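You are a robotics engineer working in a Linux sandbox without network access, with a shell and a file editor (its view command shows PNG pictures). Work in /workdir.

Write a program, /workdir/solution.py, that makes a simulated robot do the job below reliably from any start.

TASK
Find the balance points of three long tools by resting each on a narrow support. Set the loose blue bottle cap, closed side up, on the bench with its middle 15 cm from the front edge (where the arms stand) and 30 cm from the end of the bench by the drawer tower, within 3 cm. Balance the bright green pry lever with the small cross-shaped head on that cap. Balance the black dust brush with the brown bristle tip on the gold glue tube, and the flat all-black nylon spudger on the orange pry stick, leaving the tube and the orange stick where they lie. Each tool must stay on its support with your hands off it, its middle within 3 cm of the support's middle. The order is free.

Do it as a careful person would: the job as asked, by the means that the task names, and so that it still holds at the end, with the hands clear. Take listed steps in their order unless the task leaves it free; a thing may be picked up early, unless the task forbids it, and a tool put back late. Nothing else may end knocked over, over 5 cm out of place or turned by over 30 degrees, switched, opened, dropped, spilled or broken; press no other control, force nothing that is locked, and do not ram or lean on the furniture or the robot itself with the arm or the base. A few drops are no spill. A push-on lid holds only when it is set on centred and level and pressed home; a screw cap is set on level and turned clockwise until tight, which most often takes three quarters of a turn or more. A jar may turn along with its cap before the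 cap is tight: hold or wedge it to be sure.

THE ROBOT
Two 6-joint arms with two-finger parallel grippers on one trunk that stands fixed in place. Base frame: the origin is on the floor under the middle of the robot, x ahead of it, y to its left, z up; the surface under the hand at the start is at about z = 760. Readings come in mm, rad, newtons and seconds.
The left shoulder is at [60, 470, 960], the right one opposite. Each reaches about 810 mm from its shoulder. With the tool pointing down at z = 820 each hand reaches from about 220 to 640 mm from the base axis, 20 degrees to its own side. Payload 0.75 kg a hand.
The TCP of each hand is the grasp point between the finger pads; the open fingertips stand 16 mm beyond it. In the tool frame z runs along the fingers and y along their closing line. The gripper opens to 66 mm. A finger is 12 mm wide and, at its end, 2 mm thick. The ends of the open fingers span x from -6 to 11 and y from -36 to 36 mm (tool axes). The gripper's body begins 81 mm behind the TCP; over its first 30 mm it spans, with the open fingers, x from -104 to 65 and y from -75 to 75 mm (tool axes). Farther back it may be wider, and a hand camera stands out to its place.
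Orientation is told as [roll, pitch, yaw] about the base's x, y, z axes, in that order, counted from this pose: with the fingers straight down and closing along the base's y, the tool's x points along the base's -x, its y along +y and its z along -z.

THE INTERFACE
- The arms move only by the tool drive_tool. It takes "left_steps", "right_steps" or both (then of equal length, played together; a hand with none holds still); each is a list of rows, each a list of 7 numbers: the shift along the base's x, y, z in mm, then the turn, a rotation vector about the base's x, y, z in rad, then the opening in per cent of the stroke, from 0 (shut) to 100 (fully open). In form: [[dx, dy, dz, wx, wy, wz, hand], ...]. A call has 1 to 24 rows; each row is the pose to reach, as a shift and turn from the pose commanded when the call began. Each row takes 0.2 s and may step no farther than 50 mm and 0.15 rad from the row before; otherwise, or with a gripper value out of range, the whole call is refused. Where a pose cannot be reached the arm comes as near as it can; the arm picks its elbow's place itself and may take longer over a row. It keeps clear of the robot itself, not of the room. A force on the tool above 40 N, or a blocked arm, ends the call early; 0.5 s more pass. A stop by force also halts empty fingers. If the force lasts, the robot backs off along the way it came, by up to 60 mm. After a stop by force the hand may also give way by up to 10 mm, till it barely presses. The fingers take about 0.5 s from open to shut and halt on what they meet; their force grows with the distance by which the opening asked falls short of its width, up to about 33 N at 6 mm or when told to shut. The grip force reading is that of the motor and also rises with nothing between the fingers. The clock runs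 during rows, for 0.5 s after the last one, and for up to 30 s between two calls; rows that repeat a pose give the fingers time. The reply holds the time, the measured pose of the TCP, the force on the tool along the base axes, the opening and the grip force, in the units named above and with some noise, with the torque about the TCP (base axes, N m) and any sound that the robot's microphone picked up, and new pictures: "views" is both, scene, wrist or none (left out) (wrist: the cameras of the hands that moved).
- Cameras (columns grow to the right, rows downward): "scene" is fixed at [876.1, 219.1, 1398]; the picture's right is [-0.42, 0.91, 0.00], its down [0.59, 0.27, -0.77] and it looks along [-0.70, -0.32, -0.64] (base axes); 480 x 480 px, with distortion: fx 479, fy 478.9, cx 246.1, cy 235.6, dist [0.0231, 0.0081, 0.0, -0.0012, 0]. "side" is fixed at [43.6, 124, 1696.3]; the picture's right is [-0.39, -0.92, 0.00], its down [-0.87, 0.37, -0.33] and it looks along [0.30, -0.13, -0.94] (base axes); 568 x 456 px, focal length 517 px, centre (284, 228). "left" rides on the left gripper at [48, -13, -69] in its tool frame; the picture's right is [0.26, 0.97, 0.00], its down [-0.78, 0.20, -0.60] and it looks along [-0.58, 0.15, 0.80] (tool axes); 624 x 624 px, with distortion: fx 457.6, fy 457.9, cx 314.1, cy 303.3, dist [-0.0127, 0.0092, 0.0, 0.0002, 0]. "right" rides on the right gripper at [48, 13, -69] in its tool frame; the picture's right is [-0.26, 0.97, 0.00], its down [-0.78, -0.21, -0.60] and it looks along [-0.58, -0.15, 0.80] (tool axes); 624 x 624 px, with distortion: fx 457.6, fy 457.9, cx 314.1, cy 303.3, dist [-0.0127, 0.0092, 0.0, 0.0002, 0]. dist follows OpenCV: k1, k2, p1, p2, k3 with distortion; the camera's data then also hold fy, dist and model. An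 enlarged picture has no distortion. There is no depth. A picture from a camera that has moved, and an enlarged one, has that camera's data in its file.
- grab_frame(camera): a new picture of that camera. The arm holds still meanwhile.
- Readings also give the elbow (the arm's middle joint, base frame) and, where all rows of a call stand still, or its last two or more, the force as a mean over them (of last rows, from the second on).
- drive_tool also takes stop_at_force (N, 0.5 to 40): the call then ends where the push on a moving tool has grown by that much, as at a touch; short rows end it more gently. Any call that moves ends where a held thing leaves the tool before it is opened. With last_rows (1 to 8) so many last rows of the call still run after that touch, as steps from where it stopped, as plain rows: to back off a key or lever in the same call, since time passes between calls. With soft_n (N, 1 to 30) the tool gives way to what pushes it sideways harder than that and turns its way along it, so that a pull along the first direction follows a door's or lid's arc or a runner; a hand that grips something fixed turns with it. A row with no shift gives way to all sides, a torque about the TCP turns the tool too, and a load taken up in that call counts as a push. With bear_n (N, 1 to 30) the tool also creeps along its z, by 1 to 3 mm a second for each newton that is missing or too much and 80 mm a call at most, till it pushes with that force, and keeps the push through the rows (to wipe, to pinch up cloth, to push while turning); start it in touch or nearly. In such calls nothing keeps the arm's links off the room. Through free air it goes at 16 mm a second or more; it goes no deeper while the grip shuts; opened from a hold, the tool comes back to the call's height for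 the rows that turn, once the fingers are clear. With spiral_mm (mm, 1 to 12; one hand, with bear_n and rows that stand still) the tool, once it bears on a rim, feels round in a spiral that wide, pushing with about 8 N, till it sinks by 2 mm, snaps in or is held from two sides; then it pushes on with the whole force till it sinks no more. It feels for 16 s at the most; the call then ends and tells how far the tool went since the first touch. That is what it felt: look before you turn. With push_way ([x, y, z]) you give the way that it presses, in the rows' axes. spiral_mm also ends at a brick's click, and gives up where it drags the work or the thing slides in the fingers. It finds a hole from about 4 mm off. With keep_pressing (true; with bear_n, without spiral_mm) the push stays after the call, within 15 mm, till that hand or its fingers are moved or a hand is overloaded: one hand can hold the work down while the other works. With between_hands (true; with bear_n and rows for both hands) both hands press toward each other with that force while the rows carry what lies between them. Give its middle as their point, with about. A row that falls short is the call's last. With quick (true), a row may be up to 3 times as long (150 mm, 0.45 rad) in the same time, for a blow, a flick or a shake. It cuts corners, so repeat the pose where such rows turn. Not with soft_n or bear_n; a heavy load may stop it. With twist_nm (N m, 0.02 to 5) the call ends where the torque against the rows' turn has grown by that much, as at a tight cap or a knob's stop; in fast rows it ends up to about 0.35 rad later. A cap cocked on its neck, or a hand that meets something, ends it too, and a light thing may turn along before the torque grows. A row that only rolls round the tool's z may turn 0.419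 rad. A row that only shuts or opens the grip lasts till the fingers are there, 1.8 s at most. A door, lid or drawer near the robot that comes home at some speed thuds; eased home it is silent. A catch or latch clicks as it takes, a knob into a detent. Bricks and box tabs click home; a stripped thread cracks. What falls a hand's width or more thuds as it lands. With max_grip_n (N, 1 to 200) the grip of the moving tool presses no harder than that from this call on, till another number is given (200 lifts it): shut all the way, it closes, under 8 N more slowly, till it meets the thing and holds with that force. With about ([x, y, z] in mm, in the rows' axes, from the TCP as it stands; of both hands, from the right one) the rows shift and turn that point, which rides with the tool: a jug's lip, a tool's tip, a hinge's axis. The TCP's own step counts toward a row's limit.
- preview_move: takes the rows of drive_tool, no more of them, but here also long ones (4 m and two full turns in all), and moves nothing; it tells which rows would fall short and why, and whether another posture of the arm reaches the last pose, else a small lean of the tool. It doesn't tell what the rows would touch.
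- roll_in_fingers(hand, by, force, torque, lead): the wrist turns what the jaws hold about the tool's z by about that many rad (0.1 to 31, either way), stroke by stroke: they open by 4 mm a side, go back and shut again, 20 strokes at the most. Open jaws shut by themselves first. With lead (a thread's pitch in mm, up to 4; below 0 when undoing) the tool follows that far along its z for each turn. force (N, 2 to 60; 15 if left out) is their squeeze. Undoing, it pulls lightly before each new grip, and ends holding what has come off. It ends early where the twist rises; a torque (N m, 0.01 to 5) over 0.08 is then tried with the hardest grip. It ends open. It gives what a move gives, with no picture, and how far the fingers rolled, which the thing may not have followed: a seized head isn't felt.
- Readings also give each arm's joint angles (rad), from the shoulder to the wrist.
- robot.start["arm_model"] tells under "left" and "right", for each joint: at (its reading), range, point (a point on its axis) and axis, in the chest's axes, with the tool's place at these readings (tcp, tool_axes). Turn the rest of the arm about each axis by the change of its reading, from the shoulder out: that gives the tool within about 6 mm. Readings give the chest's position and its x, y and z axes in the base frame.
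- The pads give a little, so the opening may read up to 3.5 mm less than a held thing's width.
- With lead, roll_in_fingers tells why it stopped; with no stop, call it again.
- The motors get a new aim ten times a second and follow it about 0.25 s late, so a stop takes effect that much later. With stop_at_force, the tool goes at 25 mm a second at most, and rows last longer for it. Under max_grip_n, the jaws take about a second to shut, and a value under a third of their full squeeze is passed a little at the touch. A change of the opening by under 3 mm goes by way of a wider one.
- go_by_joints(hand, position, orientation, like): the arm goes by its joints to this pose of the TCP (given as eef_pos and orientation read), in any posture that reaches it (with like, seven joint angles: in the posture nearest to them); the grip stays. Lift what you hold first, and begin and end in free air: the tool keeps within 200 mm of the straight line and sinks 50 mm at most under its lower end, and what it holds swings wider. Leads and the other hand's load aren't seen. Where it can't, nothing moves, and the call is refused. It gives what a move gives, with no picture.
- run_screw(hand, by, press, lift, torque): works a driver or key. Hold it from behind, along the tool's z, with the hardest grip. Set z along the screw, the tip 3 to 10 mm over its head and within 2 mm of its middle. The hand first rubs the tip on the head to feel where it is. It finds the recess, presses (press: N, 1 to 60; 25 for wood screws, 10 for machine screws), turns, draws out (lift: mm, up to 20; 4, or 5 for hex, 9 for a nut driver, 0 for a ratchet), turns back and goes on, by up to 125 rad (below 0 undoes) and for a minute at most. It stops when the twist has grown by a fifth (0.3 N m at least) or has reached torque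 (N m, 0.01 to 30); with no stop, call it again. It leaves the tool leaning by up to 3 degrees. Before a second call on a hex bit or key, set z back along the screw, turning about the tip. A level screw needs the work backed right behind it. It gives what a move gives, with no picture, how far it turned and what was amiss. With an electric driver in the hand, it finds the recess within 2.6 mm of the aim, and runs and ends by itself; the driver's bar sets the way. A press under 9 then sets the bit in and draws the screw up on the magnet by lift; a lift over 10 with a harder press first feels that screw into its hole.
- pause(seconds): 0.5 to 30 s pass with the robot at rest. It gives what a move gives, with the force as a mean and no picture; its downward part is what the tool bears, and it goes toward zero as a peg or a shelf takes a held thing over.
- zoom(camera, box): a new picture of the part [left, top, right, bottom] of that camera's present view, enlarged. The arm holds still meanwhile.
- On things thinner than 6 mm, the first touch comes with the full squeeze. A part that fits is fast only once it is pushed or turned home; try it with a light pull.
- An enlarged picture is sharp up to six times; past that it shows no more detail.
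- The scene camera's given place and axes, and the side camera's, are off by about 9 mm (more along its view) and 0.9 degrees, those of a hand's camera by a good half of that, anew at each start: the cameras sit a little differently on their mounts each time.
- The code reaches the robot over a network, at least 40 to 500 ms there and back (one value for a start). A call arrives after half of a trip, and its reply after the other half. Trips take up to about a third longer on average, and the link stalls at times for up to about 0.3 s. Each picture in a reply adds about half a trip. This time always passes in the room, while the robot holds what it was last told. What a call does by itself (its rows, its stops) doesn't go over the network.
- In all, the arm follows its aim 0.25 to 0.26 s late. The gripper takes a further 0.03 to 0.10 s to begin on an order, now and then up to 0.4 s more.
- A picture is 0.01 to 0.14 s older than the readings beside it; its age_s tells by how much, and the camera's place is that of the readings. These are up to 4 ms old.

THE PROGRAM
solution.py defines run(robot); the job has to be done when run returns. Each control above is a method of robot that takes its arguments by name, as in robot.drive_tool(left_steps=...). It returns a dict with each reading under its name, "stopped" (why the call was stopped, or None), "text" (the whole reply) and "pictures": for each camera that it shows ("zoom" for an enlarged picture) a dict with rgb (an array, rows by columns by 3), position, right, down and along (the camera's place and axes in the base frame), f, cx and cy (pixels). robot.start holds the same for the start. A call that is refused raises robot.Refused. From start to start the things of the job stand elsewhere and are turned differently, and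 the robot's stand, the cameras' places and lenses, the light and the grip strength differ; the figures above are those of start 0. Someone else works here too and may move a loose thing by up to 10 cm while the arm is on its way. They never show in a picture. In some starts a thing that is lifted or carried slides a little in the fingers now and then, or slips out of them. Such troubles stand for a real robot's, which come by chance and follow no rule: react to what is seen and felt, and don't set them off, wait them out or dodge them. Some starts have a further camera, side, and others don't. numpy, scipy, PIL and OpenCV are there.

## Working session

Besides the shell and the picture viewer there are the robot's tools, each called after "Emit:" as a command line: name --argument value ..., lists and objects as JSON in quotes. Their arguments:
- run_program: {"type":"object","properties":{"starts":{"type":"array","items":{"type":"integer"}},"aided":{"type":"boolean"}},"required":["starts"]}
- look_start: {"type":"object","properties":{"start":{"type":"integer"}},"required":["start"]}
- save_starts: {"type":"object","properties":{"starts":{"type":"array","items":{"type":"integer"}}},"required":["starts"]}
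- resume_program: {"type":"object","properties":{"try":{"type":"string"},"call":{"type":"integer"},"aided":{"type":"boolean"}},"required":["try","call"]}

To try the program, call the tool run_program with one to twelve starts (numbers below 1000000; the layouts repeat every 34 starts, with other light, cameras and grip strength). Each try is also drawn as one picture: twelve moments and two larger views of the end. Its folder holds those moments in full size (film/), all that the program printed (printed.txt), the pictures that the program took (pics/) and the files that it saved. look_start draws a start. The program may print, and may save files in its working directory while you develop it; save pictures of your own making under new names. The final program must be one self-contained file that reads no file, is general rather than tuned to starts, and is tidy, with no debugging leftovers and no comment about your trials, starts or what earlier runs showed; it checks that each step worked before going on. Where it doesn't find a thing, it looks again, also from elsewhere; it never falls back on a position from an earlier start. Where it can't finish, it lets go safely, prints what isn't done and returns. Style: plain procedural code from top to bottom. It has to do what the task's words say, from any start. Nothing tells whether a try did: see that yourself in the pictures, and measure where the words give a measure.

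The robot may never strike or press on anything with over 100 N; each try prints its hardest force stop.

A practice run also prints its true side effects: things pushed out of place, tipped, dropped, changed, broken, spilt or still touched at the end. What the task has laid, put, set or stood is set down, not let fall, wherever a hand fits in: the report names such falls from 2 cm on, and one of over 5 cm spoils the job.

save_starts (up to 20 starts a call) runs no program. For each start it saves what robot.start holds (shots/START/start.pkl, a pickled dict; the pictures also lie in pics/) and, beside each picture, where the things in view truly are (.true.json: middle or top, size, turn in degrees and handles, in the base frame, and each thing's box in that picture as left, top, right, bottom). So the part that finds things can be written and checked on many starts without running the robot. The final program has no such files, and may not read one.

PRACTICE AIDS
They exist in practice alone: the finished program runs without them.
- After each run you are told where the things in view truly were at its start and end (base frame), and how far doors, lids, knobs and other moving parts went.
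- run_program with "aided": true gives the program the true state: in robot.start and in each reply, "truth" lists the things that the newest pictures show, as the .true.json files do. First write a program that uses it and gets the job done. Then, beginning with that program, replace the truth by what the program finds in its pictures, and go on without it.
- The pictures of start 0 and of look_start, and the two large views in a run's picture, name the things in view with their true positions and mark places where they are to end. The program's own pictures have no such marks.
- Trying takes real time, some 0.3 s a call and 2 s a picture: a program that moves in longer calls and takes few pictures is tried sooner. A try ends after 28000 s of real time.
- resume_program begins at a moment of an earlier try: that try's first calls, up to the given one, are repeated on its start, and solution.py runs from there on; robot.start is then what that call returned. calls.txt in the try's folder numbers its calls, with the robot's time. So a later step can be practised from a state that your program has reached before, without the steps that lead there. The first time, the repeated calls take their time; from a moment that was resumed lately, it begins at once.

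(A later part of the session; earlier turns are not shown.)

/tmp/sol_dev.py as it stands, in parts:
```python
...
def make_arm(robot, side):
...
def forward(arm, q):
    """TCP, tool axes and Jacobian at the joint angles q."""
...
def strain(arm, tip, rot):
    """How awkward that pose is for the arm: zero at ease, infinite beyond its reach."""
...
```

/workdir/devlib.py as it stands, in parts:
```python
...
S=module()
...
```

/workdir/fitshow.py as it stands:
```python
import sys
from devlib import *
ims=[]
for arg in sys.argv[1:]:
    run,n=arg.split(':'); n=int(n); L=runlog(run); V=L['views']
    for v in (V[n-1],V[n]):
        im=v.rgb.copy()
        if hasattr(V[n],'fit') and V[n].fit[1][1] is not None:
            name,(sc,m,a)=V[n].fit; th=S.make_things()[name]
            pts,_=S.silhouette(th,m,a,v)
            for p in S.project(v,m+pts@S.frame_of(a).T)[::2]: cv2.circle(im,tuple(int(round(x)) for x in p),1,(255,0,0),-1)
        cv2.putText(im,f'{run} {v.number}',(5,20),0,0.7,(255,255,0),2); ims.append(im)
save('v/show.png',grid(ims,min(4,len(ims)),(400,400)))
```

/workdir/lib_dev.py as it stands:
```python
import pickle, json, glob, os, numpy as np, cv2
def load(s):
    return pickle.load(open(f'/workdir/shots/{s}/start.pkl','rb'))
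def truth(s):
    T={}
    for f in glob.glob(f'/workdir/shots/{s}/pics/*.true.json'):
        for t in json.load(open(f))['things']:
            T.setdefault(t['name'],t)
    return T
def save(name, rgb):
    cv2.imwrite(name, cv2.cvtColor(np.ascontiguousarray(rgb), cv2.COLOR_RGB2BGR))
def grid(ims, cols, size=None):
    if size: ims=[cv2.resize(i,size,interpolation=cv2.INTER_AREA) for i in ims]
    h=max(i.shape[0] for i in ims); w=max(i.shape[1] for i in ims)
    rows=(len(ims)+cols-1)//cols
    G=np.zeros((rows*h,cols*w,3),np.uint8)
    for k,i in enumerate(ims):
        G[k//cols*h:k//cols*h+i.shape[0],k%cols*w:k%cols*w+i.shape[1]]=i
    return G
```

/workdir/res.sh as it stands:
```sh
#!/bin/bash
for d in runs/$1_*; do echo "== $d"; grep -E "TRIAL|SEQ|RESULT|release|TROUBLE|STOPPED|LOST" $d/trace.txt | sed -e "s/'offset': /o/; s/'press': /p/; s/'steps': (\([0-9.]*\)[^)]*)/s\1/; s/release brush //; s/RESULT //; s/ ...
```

Emit:
run_program --starts '[41,45,53,69]' --aided true

```text
start 41: the program ran to its end; ended at 503 s after 185 calls; force stops 0; side effects: none; picture: runs/020_start41/film.png
truly, at the start (base frame, mm): bottle cap middle [470.0, -210.0, 768.0], turned -90.0 degrees; repair bench top [410.0, 310.0, 760.0], turned -90.0 degrees; pry lever middle [394.0, -266.0, 762.0], turned -90.0 degrees; dust brush middle [353.0, 126.0, 764.0], turned -90.0 degrees; glue tube middle [391.0, -93.0, 769.0], turned 0.0 degrees; nylon spudger middle [265.0, 105.0, 762.0], turned -90.0 degrees; pry stick middle [243.0, 215.0, 761.0], turned 108.0 degrees; glue cap middle [391.0, -52.0, 769.0], turned 0.0 degrees; charger switch middle [564.0, -216.0, 783.0], turned to -12.0 degrees (shut -12.0, open 12.0); water bottle middle [521.0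, -444.0, 844.0], turned 143.0 degrees; screw dish middle [515.0, 75.0, 767.0], turned -90.0 degrees; screen cloth middle [569.0, -327.0, 763.0], its own corners [[496.0, -268.0, 763.0], [511.0, -395.0, 765.0], [639.0, -385.0, 763.0], [623.0, -258.0, 763.0]], 100% lying open; battery charger middle [640.0, -190.0, 787.0], turned -93.0 degrees; battery clip middle [672.0, -192.0, 813.0], turned to -0.0 degrees (shut 0.0, open 100.0); warming plate switch middle [622.0, -65.0, 791.0], turned to -12.0 degrees (shut -12.0, open 12.0); temperature dial middle [613.0, -28.0, 790.0], turned to 0.0 degrees (shut 0.0, open 120.0)
truly, at the end (base frame, mm): bottle cap middle [470.0, -210.0, 768.0], turned -90.0 degrees; repair bench top [410.0, 310.0, 760.0], turned -90.0 degrees; pry lever middle [394.0, -266.0, 762.0], turned -90.0 degrees; dust brush middle [385.0, -106.0, 773.0], turned -116.0 degrees; glue tube middle [391.0, -91.0, 769.0], turned -1.0 degrees; nylon spudger middle [265.0, 105.0, 762.0], turned -90.0 degrees; pry stick middle [243.0, 215.0, 761.0], turned 108.0 degrees; water bottle middle [521.0, -444.0, 844.0], turned 143.0 degrees; screen cloth middle [569.0, -327.0, 763.0], its own corners [[496.0, -268.0, 763.0], [511.0, -395.0, 765.0], [639.0, -385.0, 763.0], [623.0, -258.0, 763.0]], 100% lying open; charger switch middle [564.0, -216.0, 783.0], turned to -12.0 degrees (shut -12.0, open 12.0); glue cap middle [391.0, -50.0, 769.0], turned -1.0 degrees
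truly, parts that move: charger switch turns from -12 (shut) to 12 (open) degrees: -12 at the start, -12 to -12 on the way, -12 at the end; battery clip turns from 0 (shut) to 100 (open) degrees: -0 at the start, -0 to -0 on the way, -0 at the end; warming plate switch turns from -12 (shut) to 12 (open) degrees: -12 at the start, -12 to -12 on the way, -12 at the end; temperature dial turns from 0 (shut) to 120 (open) degrees: 0 at the start, 0 to 0 on the way, 0 at the end

start 45: the program ran to its end; ended at 460 s after 172 calls; force stops 0; side effects: none; picture: runs/020_start45/film.png
truly, at the start (base frame, mm): bottle cap middle [470.0, -210.0, 768.0], turned -90.0 degrees; repair bench top [410.0, 310.0, 760.0], turned -90.0 degrees; pry lever middle [247.0, -333.0, 762.0], turned -90.0 degrees; dust brush middle [339.0, 107.0, 764.0], turned -90.0 degrees; glue tube middle [391.0, -93.0, 769.0], turned 0.0 degrees; nylon spudger middle [363.0, 68.0, 762.0], turned -90.0 degrees; pry stick middle [398.0, 297.0, 761.0], turned 103.0 degrees; water bottle middle [522.0, -458.0, 844.0], turned -113.0 degrees; screen cloth middle [569.0, -327.0, 763.0], its own corners [[496.0, -268.0, 763.0], [511.0, -395.0, 765.0], [639.0, -385.0, 763.0], [623.0, -258.0, 763.0]], 100% lying open; charger switch middle [564.0, -216.0, 783.0], turned to -12.0 degrees (shut -12.0, open 12.0); screw dish middle [515.0, 75.0, 767.0], turned -90.0 degrees; battery charger middle [640.0, -190.0, 787.0], turned -93.0 degrees; battery clip middle [672.0, -192.0, 813.0], turned to -0.0 degrees (shut 0.0, open 100.0); glue cap middle [391.0, -52.0, 769.0], turned 0.0 degrees; start key middle [709.0, -421.0, 787.0], slid to -0.0 (shut 0.0, open 2.0); bath lid middle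 [767.0, -385.0, 877.0], turned to -0.0 degrees (shut 0.0, open 100.0)
truly, at the end (base frame, mm): bottle cap middle [470.0, -210.0, 768.0], turned -90.0 degrees; repair bench top [410.0, 310.0, 760.0], turned -90.0 degrees; pry lever middle [247.0, -333.0, 762.0], turned -90.0 degrees; dust brush middle [378.0, -131.0, 765.0], turned -98.0 degrees; glue tube middle [393.0, -87.0, 769.0], turned 0.0 degrees; nylon spudger middle [363.0, 68.0, 762.0], turned -90.0 degrees; pry stick middle [398.0, 297.0, 761.0], turned 103.0 degrees; water bottle middle [522.0, -458.0, 844.0], turned -113.0 degrees; screen cloth middle [569.0, -327.0, 763.0], its own corners [[496.0, -268.0, 763.0], [511.0, -395.0, 765.0], [639.0, -385.0, 763.0], [623.0, -258.0, 763.0]], 100% lying open; charger switch middle [564.0, -216.0, 783.0], turned to -12.0 degrees (shut -12.0, open 12.0); glue cap middle [394.0, -46.0, 769.0], turned 0.0 degrees
truly, parts that move: charger switch turns from -12 (shut) to 12 (open) degrees: -12 at the start, -12 to -12 on the way, -12 at the end; battery clip turns from 0 (shut) to 100 (open) degrees: -0 at the start, -0 to -0 on the way, -0 at the end; start key slides from 0 (shut) to 2 (open) mm: -0 at the start, -0 to -0 on the way, -0 at the end; bath lid turns from 0 (shut) to 100 (open) degrees: -0 at the start, -0 to -0 on the way, -0 at the end; temperature dial turns from 0 (shut) to 120 (open) degrees: 0 at the start, 0 to 0 on the way, 0 at the end; warming plate switch turns from -12 (shut) to 12 (open) degrees: -12 at the start, -12 to -12 on the way, -12 at the end

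start 53: the program ran to its end; ended at 365 s after 118 calls; force stops 0; side effects: none; picture: runs/020_start53/film.png
truly, at the start (base frame, mm): bottle cap middle [470.0, -210.0, 768.0], turned -90.0 degrees; repair bench top [410.0, 310.0, 760.0], turned -90.0 degrees; pry lever middle [350.0, -368.0, 762.0], turned -90.0 degrees; dust brush middle [497.0, -25.0, 764.0], turned -90.0 degrees; glue tube middle [391.0, -93.0, 769.0], turned 0.0 degrees; nylon spudger middle [281.0, 62.0, 762.0], turned -90.0 degrees; pry stick middle [263.0, 262.0, 761.0], turned -4.0 degrees; water bottle middle [543.0, -447.0, 844.0], turned 101.0 degrees; screen cloth middle [569.0, -327.0, 763.0], its own corners [[496.0, -268.0, 763.0], [511.0, -395.0, 765.0], [639.0, -385.0, 763.0], [623.0, -258.0, 763.0]], 100% lying open; charger switch middle [564.0, -216.0, 783.0], turned to -12.0 degrees (shut -12.0, open 12.0); glue cap middle [391.0, -52.0, 769.0], turned 0.0 degrees; screw dish middle [515.0, 75.0, 767.0], turned -90.0 degrees; battery charger middle [640.0, -190.0, 787.0], turned -93.0 degrees; battery clip middle [672.0, -192.0, 813.0], turned to -0.0 degrees (shut 0.0, open 100.0); start key middle [709.0, -421.0, 787.0], slid to -0.0 (shut 0.0, open 2.0); bath lid middle [768.0, -385.0, 877.0], turned to -0.0 degrees (shut 0.0, open 100.0)
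truly, at the end (base frame, mm): bottle cap middle [470.0, -210.0, 768.0], turned -90.0 degrees; repair bench top [410.0, 310.0, 760.0], turned -90.0 degrees; pry lever middle [350.0, -368.0, 762.0], turned -90.0 degrees; dust brush middle [384.0, -118.0, 768.0], turned 68.0 degrees; glue tube middle [393.0, -90.0, 769.0], turned 2.0 degrees; nylon spudger middle [281.0, 62.0, 762.0], turned -90.0 degrees; pry stick middle [263.0, 262.0, 761.0], turned -4.0 degrees; water bottle middle [543.0, -447.0, 844.0], turned 101.0 degrees; screen cloth middle [569.0, -327.0, 763.0], its own corners [[496.0, -268.0, 763.0], [511.0, -395.0, 765.0], [639.0, -385.0, 763.0], [623.0, -258.0, 763.0]], 100% lying open; charger switch middle [564.0, -216.0, 783.0], turned to -12.0 degrees (shut -12.0, open 12.0); glue cap middle [392.0, -49.0, 769.0], turned 2.0 degrees
truly, parts that move: charger switch turns from -12 (shut) to 12 (open) degrees: -12 at the start, -12 to -12 on the way, -12 at the end; battery clip turns from 0 (shut) to 100 (open) degrees: -0 at the start, -0 to -0 on the way, -0 at the end; start key slides from 0 (shut) to 2 (open) mm: -0 at the start, -0 to -0 on the way, -0 at the end; bath lid turns from 0 (shut) to 100 (open) degrees: -0 at the start, -0 to -0 on the way, -0 at the end; temperature dial turns from 0 (shut) to 120 (open) degrees: 0 at the start, 0 to 0 on the way, 0 at the end; warming plate switch turns from -12 (shut) to 12 (open) degrees: -12 at the start, -12 to -12 on the way, -12 at the end
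while putting it back: the right arm can't reach [523. -26. 802.]

start 69: the program ran to its end; ended at 74 s after 20 calls; force stops 2, the hardest at 40 N; side effects: none; picture: runs/020_start69/film.png
truly, at the start (base frame, mm): bottle cap middle [470.0, -210.0, 768.0], turned -90.0 degrees; repair bench top [410.0, 310.0, 760.0], turned -90.0 degrees; pry lever middle [422.0, -325.0, 762.0], turned -90.0 degrees; dust brush middle [431.0, -16.0, 764.0], turned -90.0 degrees; glue tube middle [391.0, -93.0, 769.0], turned 0.0 degrees; nylon spudger middle [308.0, 132.0, 762.0], turned -90.0 degrees; pry stick middle [312.0, 256.0, 761.0], turned 81.0 degrees; charger switch middle [564.0, -216.0, 783.0], turned to -12.0 degrees (shut -12.0, open 12.0); screen cloth middle [569.0, -327.0, 763.0], its own corners [[496.0, -268.0, 763.0], [511.0, -395.0, 765.0], [639.0, -385.0, 763.0], [623.0, -258.0, 763.0]], 100% lying open; glue cap middle [391.0, -52.0, 769.0], turned 0.0 degrees; water bottle middle [562.0, -453.0, 844.0], turned 162.0 degrees; screw dish middle [515.0, 75.0, 767.0], turned -90.0 degrees; battery charger middle [640.0, -190.0, 787.0], turned -93.0 degrees; battery clip middle [672.0, -192.0, 813.0], turned to -0.0 degrees (shut 0.0, open 100.0); warming plate switch middle [622.0, -65.0, 791.0], turned to -12.0 degrees (shut -12.0, open 12.0); temperature dial middle [613.0, -28.0, 790.0], turned to 0.0 degrees (shut 0.0, open 120.0)
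truly, at the end (base frame, mm): bottle cap middle [470.0, -210.0, 768.0], turned -90.0 degrees; repair bench top [410.0, 310.0, 760.0], turned -90.0 degrees; pry lever middle [422.0, -325.0, 762.0], turned -90.0 degrees; dust brush middle [431.0, -16.0, 764.0], turned -90.0 degrees; glue tube middle [391.0, -93.0, 769.0], turned 0.0 degrees; nylon spudger middle [308.0, 132.0, 762.0], turned -90.0 degrees; pry stick middle [312.0, 256.0, 761.0], turned 81.0 degrees; glue cap middle [391.0, -52.0, 769.0], turned 0.0 degrees; screw dish middle [515.0, 75.0, 767.0], turned -90.0 degrees; temperature dial middle [613.0, -28.0, 790.0], turned to 0.0 degrees (shut 0.0, open 120.0); warming plate switch middle [622.0, -65.0, 791.0], turned to -12.0 degrees (shut -12.0, open 12.0); charger switch middle [564.0, -216.0, 783.0], turned to -12.0 degrees (shut -12.0, open 12.0); battery charger middle [640.0, -190.0, 787.0], turned -93.0 degrees; battery clip middle [672.0, -192.0, 813.0], turned to -0.0 degrees (shut 0.0, open 100.0); warming plate middle [730.0, -10.0, 795.0], turned -88.0 degrees; screen cloth middle [569.0, -327.0, 763.0], its own corners [[496.0, -268.0, 763.0], [511.0, -395.0, 765.0], [639.0, -385.0, 763.0], [623.0, -258.0, 763.0]], 100% lying open
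truly, parts that move: charger switch turns from -12 (shut) to 12 (open) degrees: -12 at the start, -12 to -12 on the way, -12 at the end; battery clip turns from 0 (shut) to 100 (open) degrees: -0 at the start, -0 to -0 on the way, -0 at the end; warming plate switch turns from -12 (shut) to 12 (open) degrees: -12 at the start, -12 to -12 on the way, -12 at the end; temperature dial turns from 0 (shut) to 120 (open) degrees: 0 at the start, 0 to 0 on the way, 0 at the end
Traceback (most recent call last):
  File "solution.py", line 1269, in run
    carry(work, thing, plan(work, thing, spare_places(work, thing, tube.middle, 0)))
    ~~~~~^^^^^^^^^^^^^^^^^^^^^^^^^^^^^^^^^^^^^^^^^^^^^^^^^^^^^^^^^^^^^^^^^^^^^^^^^^^
  File "solution.py", line 1114, in carry
    pick_up(work, way.arm, thing, way.tip, way.rot)
    ~~~~~~~^^^^^^^^^^^^^^^^^^^^^^^^^^^^^^^^^^^^^^^^
  File "solution.py", line 1044, in pick_up
    if not is_still_there(thing, see(work, arm, tip + height * UP, rot, pace=pace)):
                                 ~~~^^^^^^^^^^^^^^^^^^^^^^^^^^^^^^^^^^^^^^^^^^^^^^
  File "solution.py", line 742, in see
    view = make_view(arm, move(arm, tip, rot, views="wrist", **options))
                          ~~~~^^^^^^^^^^^^^^^^^^^^^^^^^^^^^^^^^^^^^^^^^
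  File "solution.py", line 198, in move
    raise RuntimeError("the %s arm was stopped: %s" % (arm.side, reply["stopped"]))
RuntimeError: the right arm was stopped: stopped in row 3 (right hand): the force on the tool passed its limit at 40 N (the readings are from after the stop); the commanded pose is now the measured one

During handling of the above exception, another exception occurred:

Traceback (most recent call last):
  File "solution.py", line 1285, in run
    check(work, thing)
    ~~~~~^^^^^^^^^^^^^
  File "solution.py", line 1170, in check
    views = look_at(work, thing)
  File "solution.py", line 913, in look_at
    views = [see(work, arm, tip, rot) for tip in tips]
             ~~~^^^^^^^^^^^^^^^^^^^^^
  File "solution.py", line 742, in see
    view = make_view(arm, move(arm, tip, rot, views="wrist", **options))
                          ~~~~^^^^^^^^^^^^^^^^^^^^^^^^^^^^^^^^^^^^^^^^^
  File "solution.py", line 198, in move
    raise RuntimeError("the %s arm was stopped: %s" % (arm.side, reply["stopped"]))
RuntimeError: the right arm was stopped: stopped in row 4 (right hand): the force on the tool passed its limit at 40 N (the readings are from after the stop); the commanded pose is now the measured one
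```

```bash
cd /workdir && ./res.sh 020 | grep -v '^off' | cut -c1-250; cut -c1-330 runs/020_start69/trace.txt | tail -22
```

```text
== runs/020_start41
B
  >w6.9 329,-2,764 r28 385,-108,773 r10 >w12.0 386,-108,773 r12 >w19.9 | end 386,-108,773 r12
OK  bp [-18.4,-0.5,13.8] az -111.9 pitch -0.5 tube moved 3.1
C
  >w7.0 324,-178,764 r34 386,-107,773 r16 >w7.2 >w12.7 380,-114,770 r13 >w19.8 | end 380,-114,770 r13
BAD bp [-25.0,3.3,11.4] az -95.1 pitch 5.1 tube moved 3.7
D
  >w7.2 326,-177,765 r32 386,-105,773 r14 >w7.2 385,-106,773 r14 >w9.0 381,-104,773 r12 >w20.0 377,-107,771 r12 | end 358,-132,763 r90
BAD bp [-45.0,30.9,3.6] az -130.8 pitch 0.0 tube moved 0.1
A
  >w7.2 328,-176,764 r88 385,-106,773 r71 >w7.8 385,-106,773 r72 >w11.8 >w14.8 >w19.8 | end 385,-106,773 r72
OK  bp [-17.7,3.9,14.0] az -115.6 pitch -0.5 tube moved 0.4
== runs/020_start45
A
  >w6.6 329,-3,764 r31 [T+0+1 z8] 386,-107,773 r13 >w7.7 386,-107,773 r12 >w11.5 386,-108,773 r12 >w14.6 >w19.5 | end 386,-108,773 r12
OK  bp [-18.7,2.4,13.8] az -115.2 pitch -0.4 tube moved 0.8
B
  >w6.6 330,-177,764 r28 386,-108,773 r10 >w11.5 386,-108,773 r12 >w19.5 | end 386,-108,773 r12
OK  bp [-18.9,3.8,13.8] az -117.3 pitch -0.7 tube moved 0.1
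C
  >w6.2 331,-177,763 r30 [T+1+1 z10] 387,-106,773 r38 >w6.2 >w11.2 384,-114,770 r48 >w19.2 | end 384,-114,770 r48
BAD bp [-26.1,1.9,11.3] az -92.8 pitch 5.7 tube moved 2.8
D
  >w6.4 419,-177,764 r31 387,-105,773 r23 >w6.4 >w7.4 387,-104,773 r74 [T+1+4 grip] >w19.4 378,-131,765 r30 | end 378,-131,765 r30
BAD bp [-47.0,13.5,5.8] az -97.3 pitch -0.1 tube moved 4.1
== runs/020_start53
TROUBLE the right arm can't reach [387.  -2. 792.]
TROUBLE the jaws missed the brush
A
  >w6.5 361,1,764 r90 385,-108,773 r99 >w6.8 386,-108,773 r10 [T+1+1 grip] >w11.0 386,-108,772 r12 >w13.9 >w20.0 | end 386,-108,772 r12
OK  bp [-19.1,4.5,13.4] az -117.0 pitch -0.8 tube moved 0.8
B
  >w6.8 330,-176,764 r33 [T+1+0 z7] [T+0+1 z6] 389,-106,773 r15 >w11.0 385,-113,770 r30 >w20.0 384,-117,769 r108 | end 384,-118,768 r108
BAD bp [-29.8,9.6,9.9] az -101.5 pitch 4.3 tube moved 1.8
== runs/020_start69
STOPPED time_s: 71.8
TROUBLE the right arm was stopped: stopped in row 3 (right hand): the force on the tool passed its limit at 40 N (the readings are from after the stop); the commanded pose is now the measured one
STOPPED time_s: 73.6
right_grip_width: 19.0
right_grip_force: 0.1
right_joint angles: [0.876, 0.988, 0.0, 0.595, -0.082, 1.496, 0.883]
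right_elbow: [241.0
TROUBLE the right arm was stopped: stopped in row 3 (right hand): the force on the tool passed its limit at 40 N (the readings are from after the stop); the commanded pose is now the measured one
STOPPED time_s: 73.6
left_eef_pos: [280.5, 400.3, 992.4]
left_orientation: [-0.012, -0.026, -0.004]
left_wrist_force: [0.9, -0.1, 0.8]
left_ft_torque: [-0.03, 0.01, 0.0]
left_grip_width: 66.0
left_grip_force: 0.0
left_joint angles: [0.304, -0.415, 0.0, 2.21, 0.003, 1.319, 0.298]
left_elbow: [-4.1, 490.0, 1258.0]
right_eef_pos: [439.7, -18.3, 875.3]
right_orientation: [0.046, -0.023, -0.011]
right_wrist_force: [-3.7, -5.1, 1.7]
right_ft_torque: [-0.25, 0.3, 0.06]
right_grip_width: 66.0
right_grip_force: 0.0
right_joint angles: [0.867, 0.963, 0.0, 0.632, 0.012, 1.497, 0.876]
right_elbow: [240.9, -256.1,
```

View /workdir/runs/020_start69/film.png

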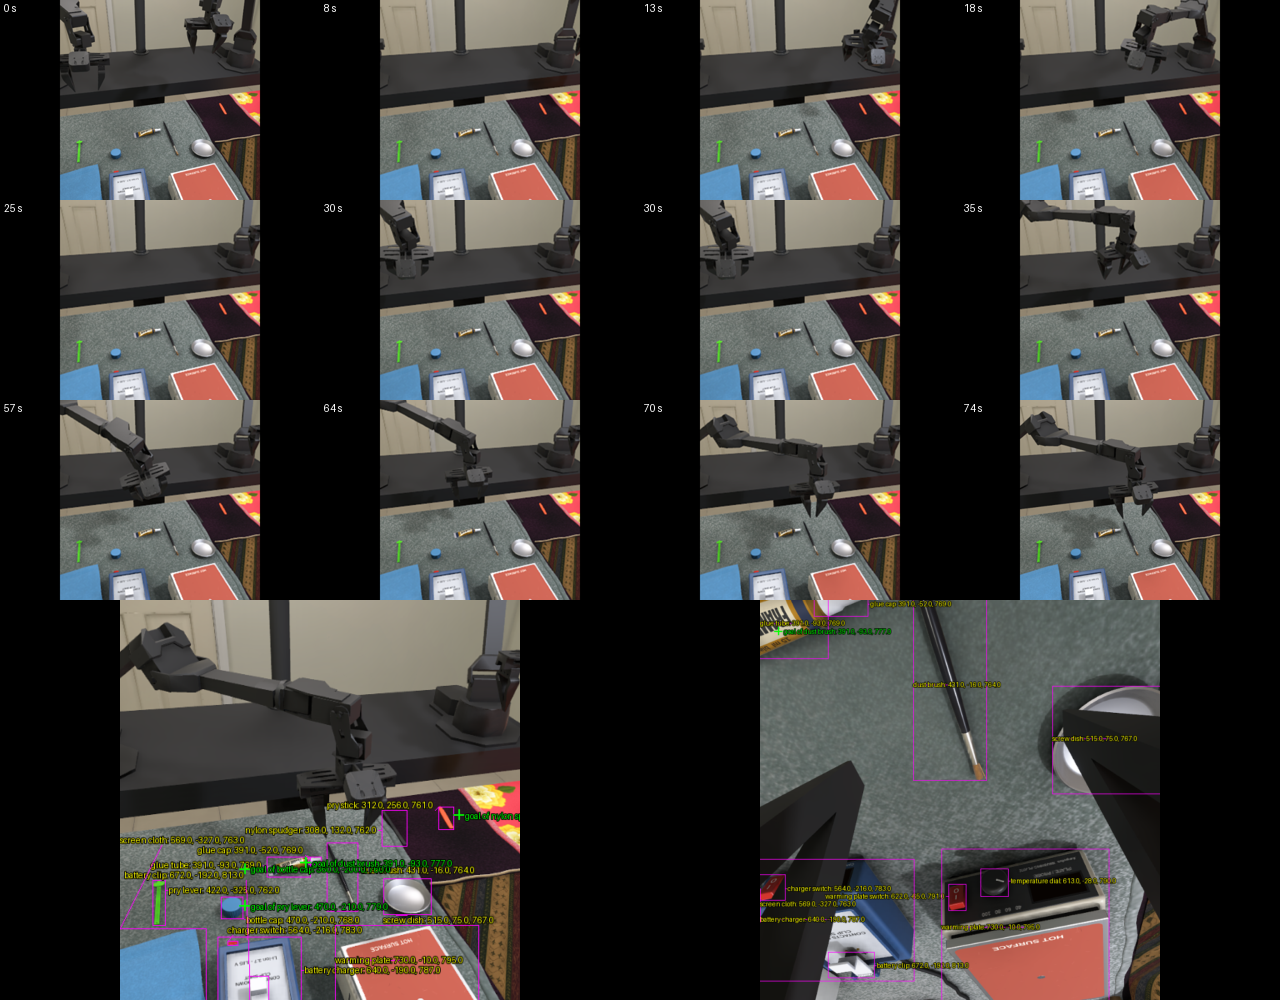

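```bash
cd /workdir && grep -vE "^(left_|right_|STOPPED)" runs/020_start69/trace.txt | cut -c1-200 | tail -12; tail -5 runs/020_start69/calls.txt | cut -c1-400; python - <<'EOF'
import pickle,glob,numpy as np
np.set_printoptions(precision=2,suppress=True,linewidth=200)
rows=[]
for f in glob.glob('runs/0[12]*/log.pkl'):
    L=pickle.load(open(f,'rb'))
    if not isinstance(L,dict) or 'moves' not in L: continue
    for m in L['moves']: rows.append((m['q'][2],np.linalg.norm(m['force'])))
r=np.array(rows)
for lo in np.arange(0.3,2.3,0.15):
    k=(r[:,0]>=lo)&(r[:,0]<lo+.15)
    if k.any(): print(round(lo,2),k.sum(),np.percentile(r[k,1],[50,90,100]))
EOF
python - <<'EOF'
import sys; sys.path.insert(0,'/workdir')
from devlib import *
import types
a=S.make_arm(types.SimpleNamespace(start=load(0)),'right')
print(a.limits)
for e in (0.3,0.45,0.6,0.75,0.9,1.05,1.2):
    q=np.array([0.87,0.98,e,0,1.5,0.87]); p,r,J=S.forward(a,q); tip=p+r@S.TIP
    shoulder,elbow,wrist=a.points[[1,2,4]]
    to=tip+r@(a.tool.T@(wrist-a.tcp)-S.TIP)
    print(e,np.linalg.norm(elbow-shoulder)+np.linalg.norm(wrist-elbow)-np.linalg.norm(to-shoulder),S.strain(a,tip,r))
EOF
```

```text
rough tube 0.21 ([393.5, -90.7, 769.0], 89.9)
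rough brush 0.33 ([432.7, -16.8, 763.6], 0.1)
rough spudger 0.56 ([309.7, 130.0, 762.0], 0.4)
 see 0 right ok aim [377.0, -70.2, 152.1] err [-1.2, 0.1, -8.1] [-0.8, 1.1, 0.3] shift [-1.8, 1.4, -4.5] [-1.7, -1.6, -0.5] w 66.0 F [18.6, 17.5, 0.7]
 see 1 right ok aim [376.9, 13.8, 152.1] err [-1.4, -0.5, 3.7] [0.4, -0.2, -0.7] shift [-2.3, 2.4, -4.6] [-1.4, -1.7, -1.1] w 66.0 F [3.0, 4.4, 3.8]
close brush 0.37 ([431.1, -17.0, 5.1], 0.1, 'tilt', -0.2)
 see 2 right ok aim [356.8, -78.7, 118.5] err [2.3, 1.5, 2.9] [0.5, -0.8, 1.3] shift [-0.4, 3.0, -1.6] [-0.8, -2.3, -0.2] w 66.0 F [12.1, 15.2, 1.1]
 see 3 right ok aim [272.8, -78.5, 118.5] err [0.7, 0.1, 1.7] [0.4, -0.3, 0.2] shift [0.5, 3.4, -1.8] [-0.3, -2.3, 0.1] w 66.0 F [9.0, 14.8, 0.0]
close tube 0.23 ([393.6, -90.8, 9.0], 90.0, 'tilt', 0.0)
balanced? brush apart 83.7 lift 0.0 tilt 0.0 gap 24.9
plan brush 0.69 right [457.3, -16.7, 760.7] [ 0.   -0.15  0.  ] hold [22.3, 0.0, -6.3] end [363.6, -0.8, 763.6] [-0.   -0.15  0.  ]
TROUBLE the right arm was stopped: stopped in row 3 (right hand): the force on the tool passed its limit at 40 N (the readings are from after the stop); the commanded pose is now the measured one
16 63.9 s drive_tool
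17 66.4 s drive_tool
18 70.4 s drive_tool
19 71.8 s drive_tool
20 73.6 s drive_tool
0.3 11 [18.73 24.44 27.27]
0.45 25 [14.78 29.83 32.06]
0.6 147 [17.24 31.4  37.18]
0.75 124 [15.49 28.82 34.66]
0.9 226 [11.35 23.78 28.45]
1.05 327 [ 9.48 20.45 24.93]
1.2 301 [ 8.64 18.69 25.55]
1.35 320 [ 8.34 15.96 21.37]
1.5 204 [ 8.8  15.52 20.6 ]
1.65 192 [ 9.61 14.79 18.4 ]
1.8 143 [ 7.53 12.28 15.03]
1.95 7 [ 9.82 12.61 14.63]
2.1 83 [ 8.7  11.54 13.2 ]
2.25 5 [ 5.32  9.27 10.07]
[[-3.05  3.05]
 [-1.82  1.22]
 [ 0.03  3.11]
 [-3.05  3.05]
 [-1.83  2.2 ]
 [-3.05  3.05]]
0.3 0.8150330119414093 inf
0.45 4.884351251190196 inf
0.6 12.332580975524479 0.2964334071446293
0.75 23.117833305657427 0.1330081164552765
0.9 37.179450799741744 0.016989163831572233
1.05 54.438347172976705 0.0
1.2 74.79744992967665 0.0
```

```bash
cd /workdir && grep -vE "^(left_|right_|STOPPED|rough)" runs/020_start53/trace.txt | cut -c1-190 | sed -n 3,42p
```

```text
 see 0 right ok aim [421.6, -76.6, 119.7] err [-1.8, -0.9, -11.8] [0.3, 1.4, -0.8] shift [-1.0, -0.6, 1.9] [1.3, 1.0, -2.5] w 66.1 F [1.3, 2.4, -4.9]
 see 1 right ok aim [421.1, 7.4, 119.7] err [-0.4, -1.6, -1.5] [-0.3, 0.1, 0.5] shift [-2.0, -0.6, 2.0] [1.3, 1.1, -2.4] w 66.1 F [-7.7, -9.3, 0.2]
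close brush 0.33 ([497.6, -26.3, 5.2], 0.3, 'tilt', -0.5)
 see 2 right ok aim [357.8, -76.1, 118.2] err [-0.1, -1.4, -3.6] [-0.2, -0.6, 0.2] shift [-2.0, -1.0, 0.6] [1.4, 0.5, -2.5] w 66.1 F [4.1, 6.6, -4.6]
 see 3 right ok aim [273.9, -73.3, 118.2] err [-0.4, 0.1, 1.4] [-0.2, -0.1, -0.2] shift [-2.7, -1.2, 0.8] [1.3, 0.6, -2.6] w 66.1 F [5.1, 10.0, -0.9]
close tube 0.23 ([393.8, -91.8, 9.0], 90.1, 'tilt', 0.0)
balanced? brush apart 123.7 lift 0.0 tilt 0.0 gap 16.7
plan brush 1.22 right [523.3, -25.8, 762.0] [ 0.   -0.42  0.  ] hold [20.4, -0.0, -10.8] end [363.8, -1.8, 763.6] [-0.   -0.42  0.  ]
 see 4 right ok aim [523.3, -25.8, 47.0] err [0.5, 1.0, -1.8] [1.1, -0.1, 0.7] shift [-2.5, -0.4, -0.9] [2.4, 0.6, -1.9] w 18.5 F [-3.7, -3.5, 2.4]
  still brush 0.49 [-0.0, -0.4, 0.0]
 see 5 right ok aim [523.3, -25.8, 13.0] err [-0.1, 1.1, 1.6] [0.2, -0.4, 0.2] shift [-2.6, -0.3, -0.7] [2.3, 0.6, -1.9] w 18.5 F [-15.3, -19.5, 1.5]
  still brush 0.32 [-0.0, -0.6, 0.0]
 see 6 right ok aim [523.3, -25.8, 1.5] err [1.0, 1.3, 3.8] [0.6, -0.3, -0.4] shift [-2.5, -0.3, -1.0] [2.3, 0.4, -2.0] w 18.5 F [-5.8, -6.9, 1.8]
 see 7 right ok aim [523.3, -25.8, 1.0] err [1.0, 0.1, 2.7] [0.1, -0.3, -0.2] shift [-2.3, -0.3, -0.6] [2.4, 0.3, -1.9] w 18.5 F [6.0, 7.0, 1.3]
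 see 8 right ok aim [523.3, -25.8, 1.0] err [0.4, -0.1, 2.0] [0.1, -0.3, -0.2] shift [-2.4, -0.3, -0.8] [2.3, 0.3, -1.9] w 18.5 F [0.9, -1.8, 2.4]
grip brush 6.1 [523.5, -25.4, 763.0]
 see 9 right ok aim [523.5, -25.4, 32.0] err [-0.5, 0.4, -1.5] [0.2, 0.5, -0.0] shift [-2.5, -0.6, -0.8] [2.4, 0.5, -1.9] w 6.3 F [7.3, 9.5, -5.3]
TROUBLE the right arm can't reach [387.  -2. 792.]
 see 10 right ok aim [523.0, -25.0, 41.4] err [-0.4, 0.5, -1.4] [0.2, 0.2, 0.1] shift [-2.5, -0.4, -0.6] [2.4, 0.5, -1.8] w 6.3 F [5.7, 6.8, -5.3]
 see 11 right ok aim [420.8, 9.6, 119.7] err [-0.7, -1.5, -0.3] [-1.5, 0.7, -0.2] shift [-1.9, -0.6, 2.1] [1.4, 1.2, -2.4] w 65.5 F [1.6, 3.3, -4.0]
 see 12 right ok aim [420.8, -74.4, 119.7] err [-0.6, 0.7, -1.1] [-0.2, -0.1, -0.4] shift [-1.1, -0.7, 1.8] [1.4, 1.0, -2.5] w 65.5 F [2.1, 2.4, -5.3]
close brush 0.17 ([483.3, -21.5, 17.5], 0.9, 'tilt', 2.2)
 see 13 right ok aim [359.2, -74.2, 118.2] err [-2.2, 1.0, 0.9] [-0.0, -0.5, -0.1] shift [-2.3, -0.7, 0.7] [1.3, 0.5, -2.6] w 65.5 F [-9.2, -13.3, -2.7]
 see 14 right ok aim [275.2, -74.3, 118.2] err [-1.1, 0.1, -0.7] [-0.1, -0.1, 0.1] shift [-2.3, -1.3, 0.8] [1.3, 0.6, -2.6] w 65.5 F [6.7, 11.8, -2.0]
close tube 0.23 ([393.8, -91.9, 9.0], 90.0, 'tilt', 0.0)
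balanced? brush apart 114.2 lift 9.6 tilt 2.2 gap 20.0
plan brush 1.08 right [508.3, -21.1, 776.0] [ 0.02 -0.33  0.  ] hold [21.3, -0.0, -8.8] end [363.8, -1.9, 763.6] [-0.  -0.3  0. ]
 see 15 right ok aim [508.3, -21.1, 61.0] err [-0.8, -0.3, -4.4] [0.5, 0.0, 0.9] shift [-2.5, -0.2, -0.5] [2.1, 0.4, -2.0] w 18.7 F [1.9, 2.6, 0.0]
  still brush 0.52 [0.0, -0.2, -0.0]
 see 16 right ok aim [508.3, -21.1, 27.0] err [0.9, 1.0, 4.3] [0.4, -0.2, -0.2] shift [-2.4, -0.4, -0.3] [2.1, 0.6, -2.1] w 18.7 F [-7.7, -9.2, 2.8]
  still brush 0.39 [0.0, 0.4, -0.0]
 see 17 right ok aim [508.3, -21.1, 15.5] err [-0.9, -1.7, -1.6] [0.1, 0.1, -0.2] shift [-2.4, -0.7, -0.4] [2.2, 0.5, -2.1] w 18.7 F [-4.4, -6.3, 1.7]
grip brush 0.0 [507.1, -22.8, 773.6]
TROUBLE the jaws missed the brush
 see 18 right ok aim [407.4, -72.6, 119.7] err [1.5, -0.1, 0.3] [-0.9, 0.5, -0.6] shift [-1.0, -0.5, 1.8] [1.4, 1.1, -2.6] w 66.1 F [14.1, 13.2, 0.1]
 see 19 right ok aim [406.1, 11.4, 119.7] err [-1.0, -1.5, 0.8] [-0.3, 0.2, 0.1] shift [-1.9, -0.7, 2.1] [1.3, 1.2, -2.4] w 66.1 F [-10.8, -13.9, -2.3]
close brush 0.29 ([497.0, -22.5, 4.6], 0.3, 'tilt', -0.4)
 see 20 right ok aim [359.2, -74.2, 118.2] err [-1.5, 0.8, -2.1] [-0.0, -0.7, 0.1] shift [-2.1, -0.7, 0.7] [1.3, 0.5, -2.5] w 66.1 F [9.1, 13.0, -1.4]
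 see 21 right ok aim [275.2, -74.3, 118.2] err [-0.6, -0.6, 0.0] [0.0, 0.2, -0.2] shift [-2.5, -1.0, 1.0] [1.3, 0.6, -2.6] w 66.1 F [4.8, 8.9, -2.1]
close tube 0.23 ([393.8, -91.8, 9.0], 90.1, 'tilt', 0.0)
```

```bash
cd /workdir && python fitshow.py 020_start53:12 020_start53:19
```

```text
(no output)
```

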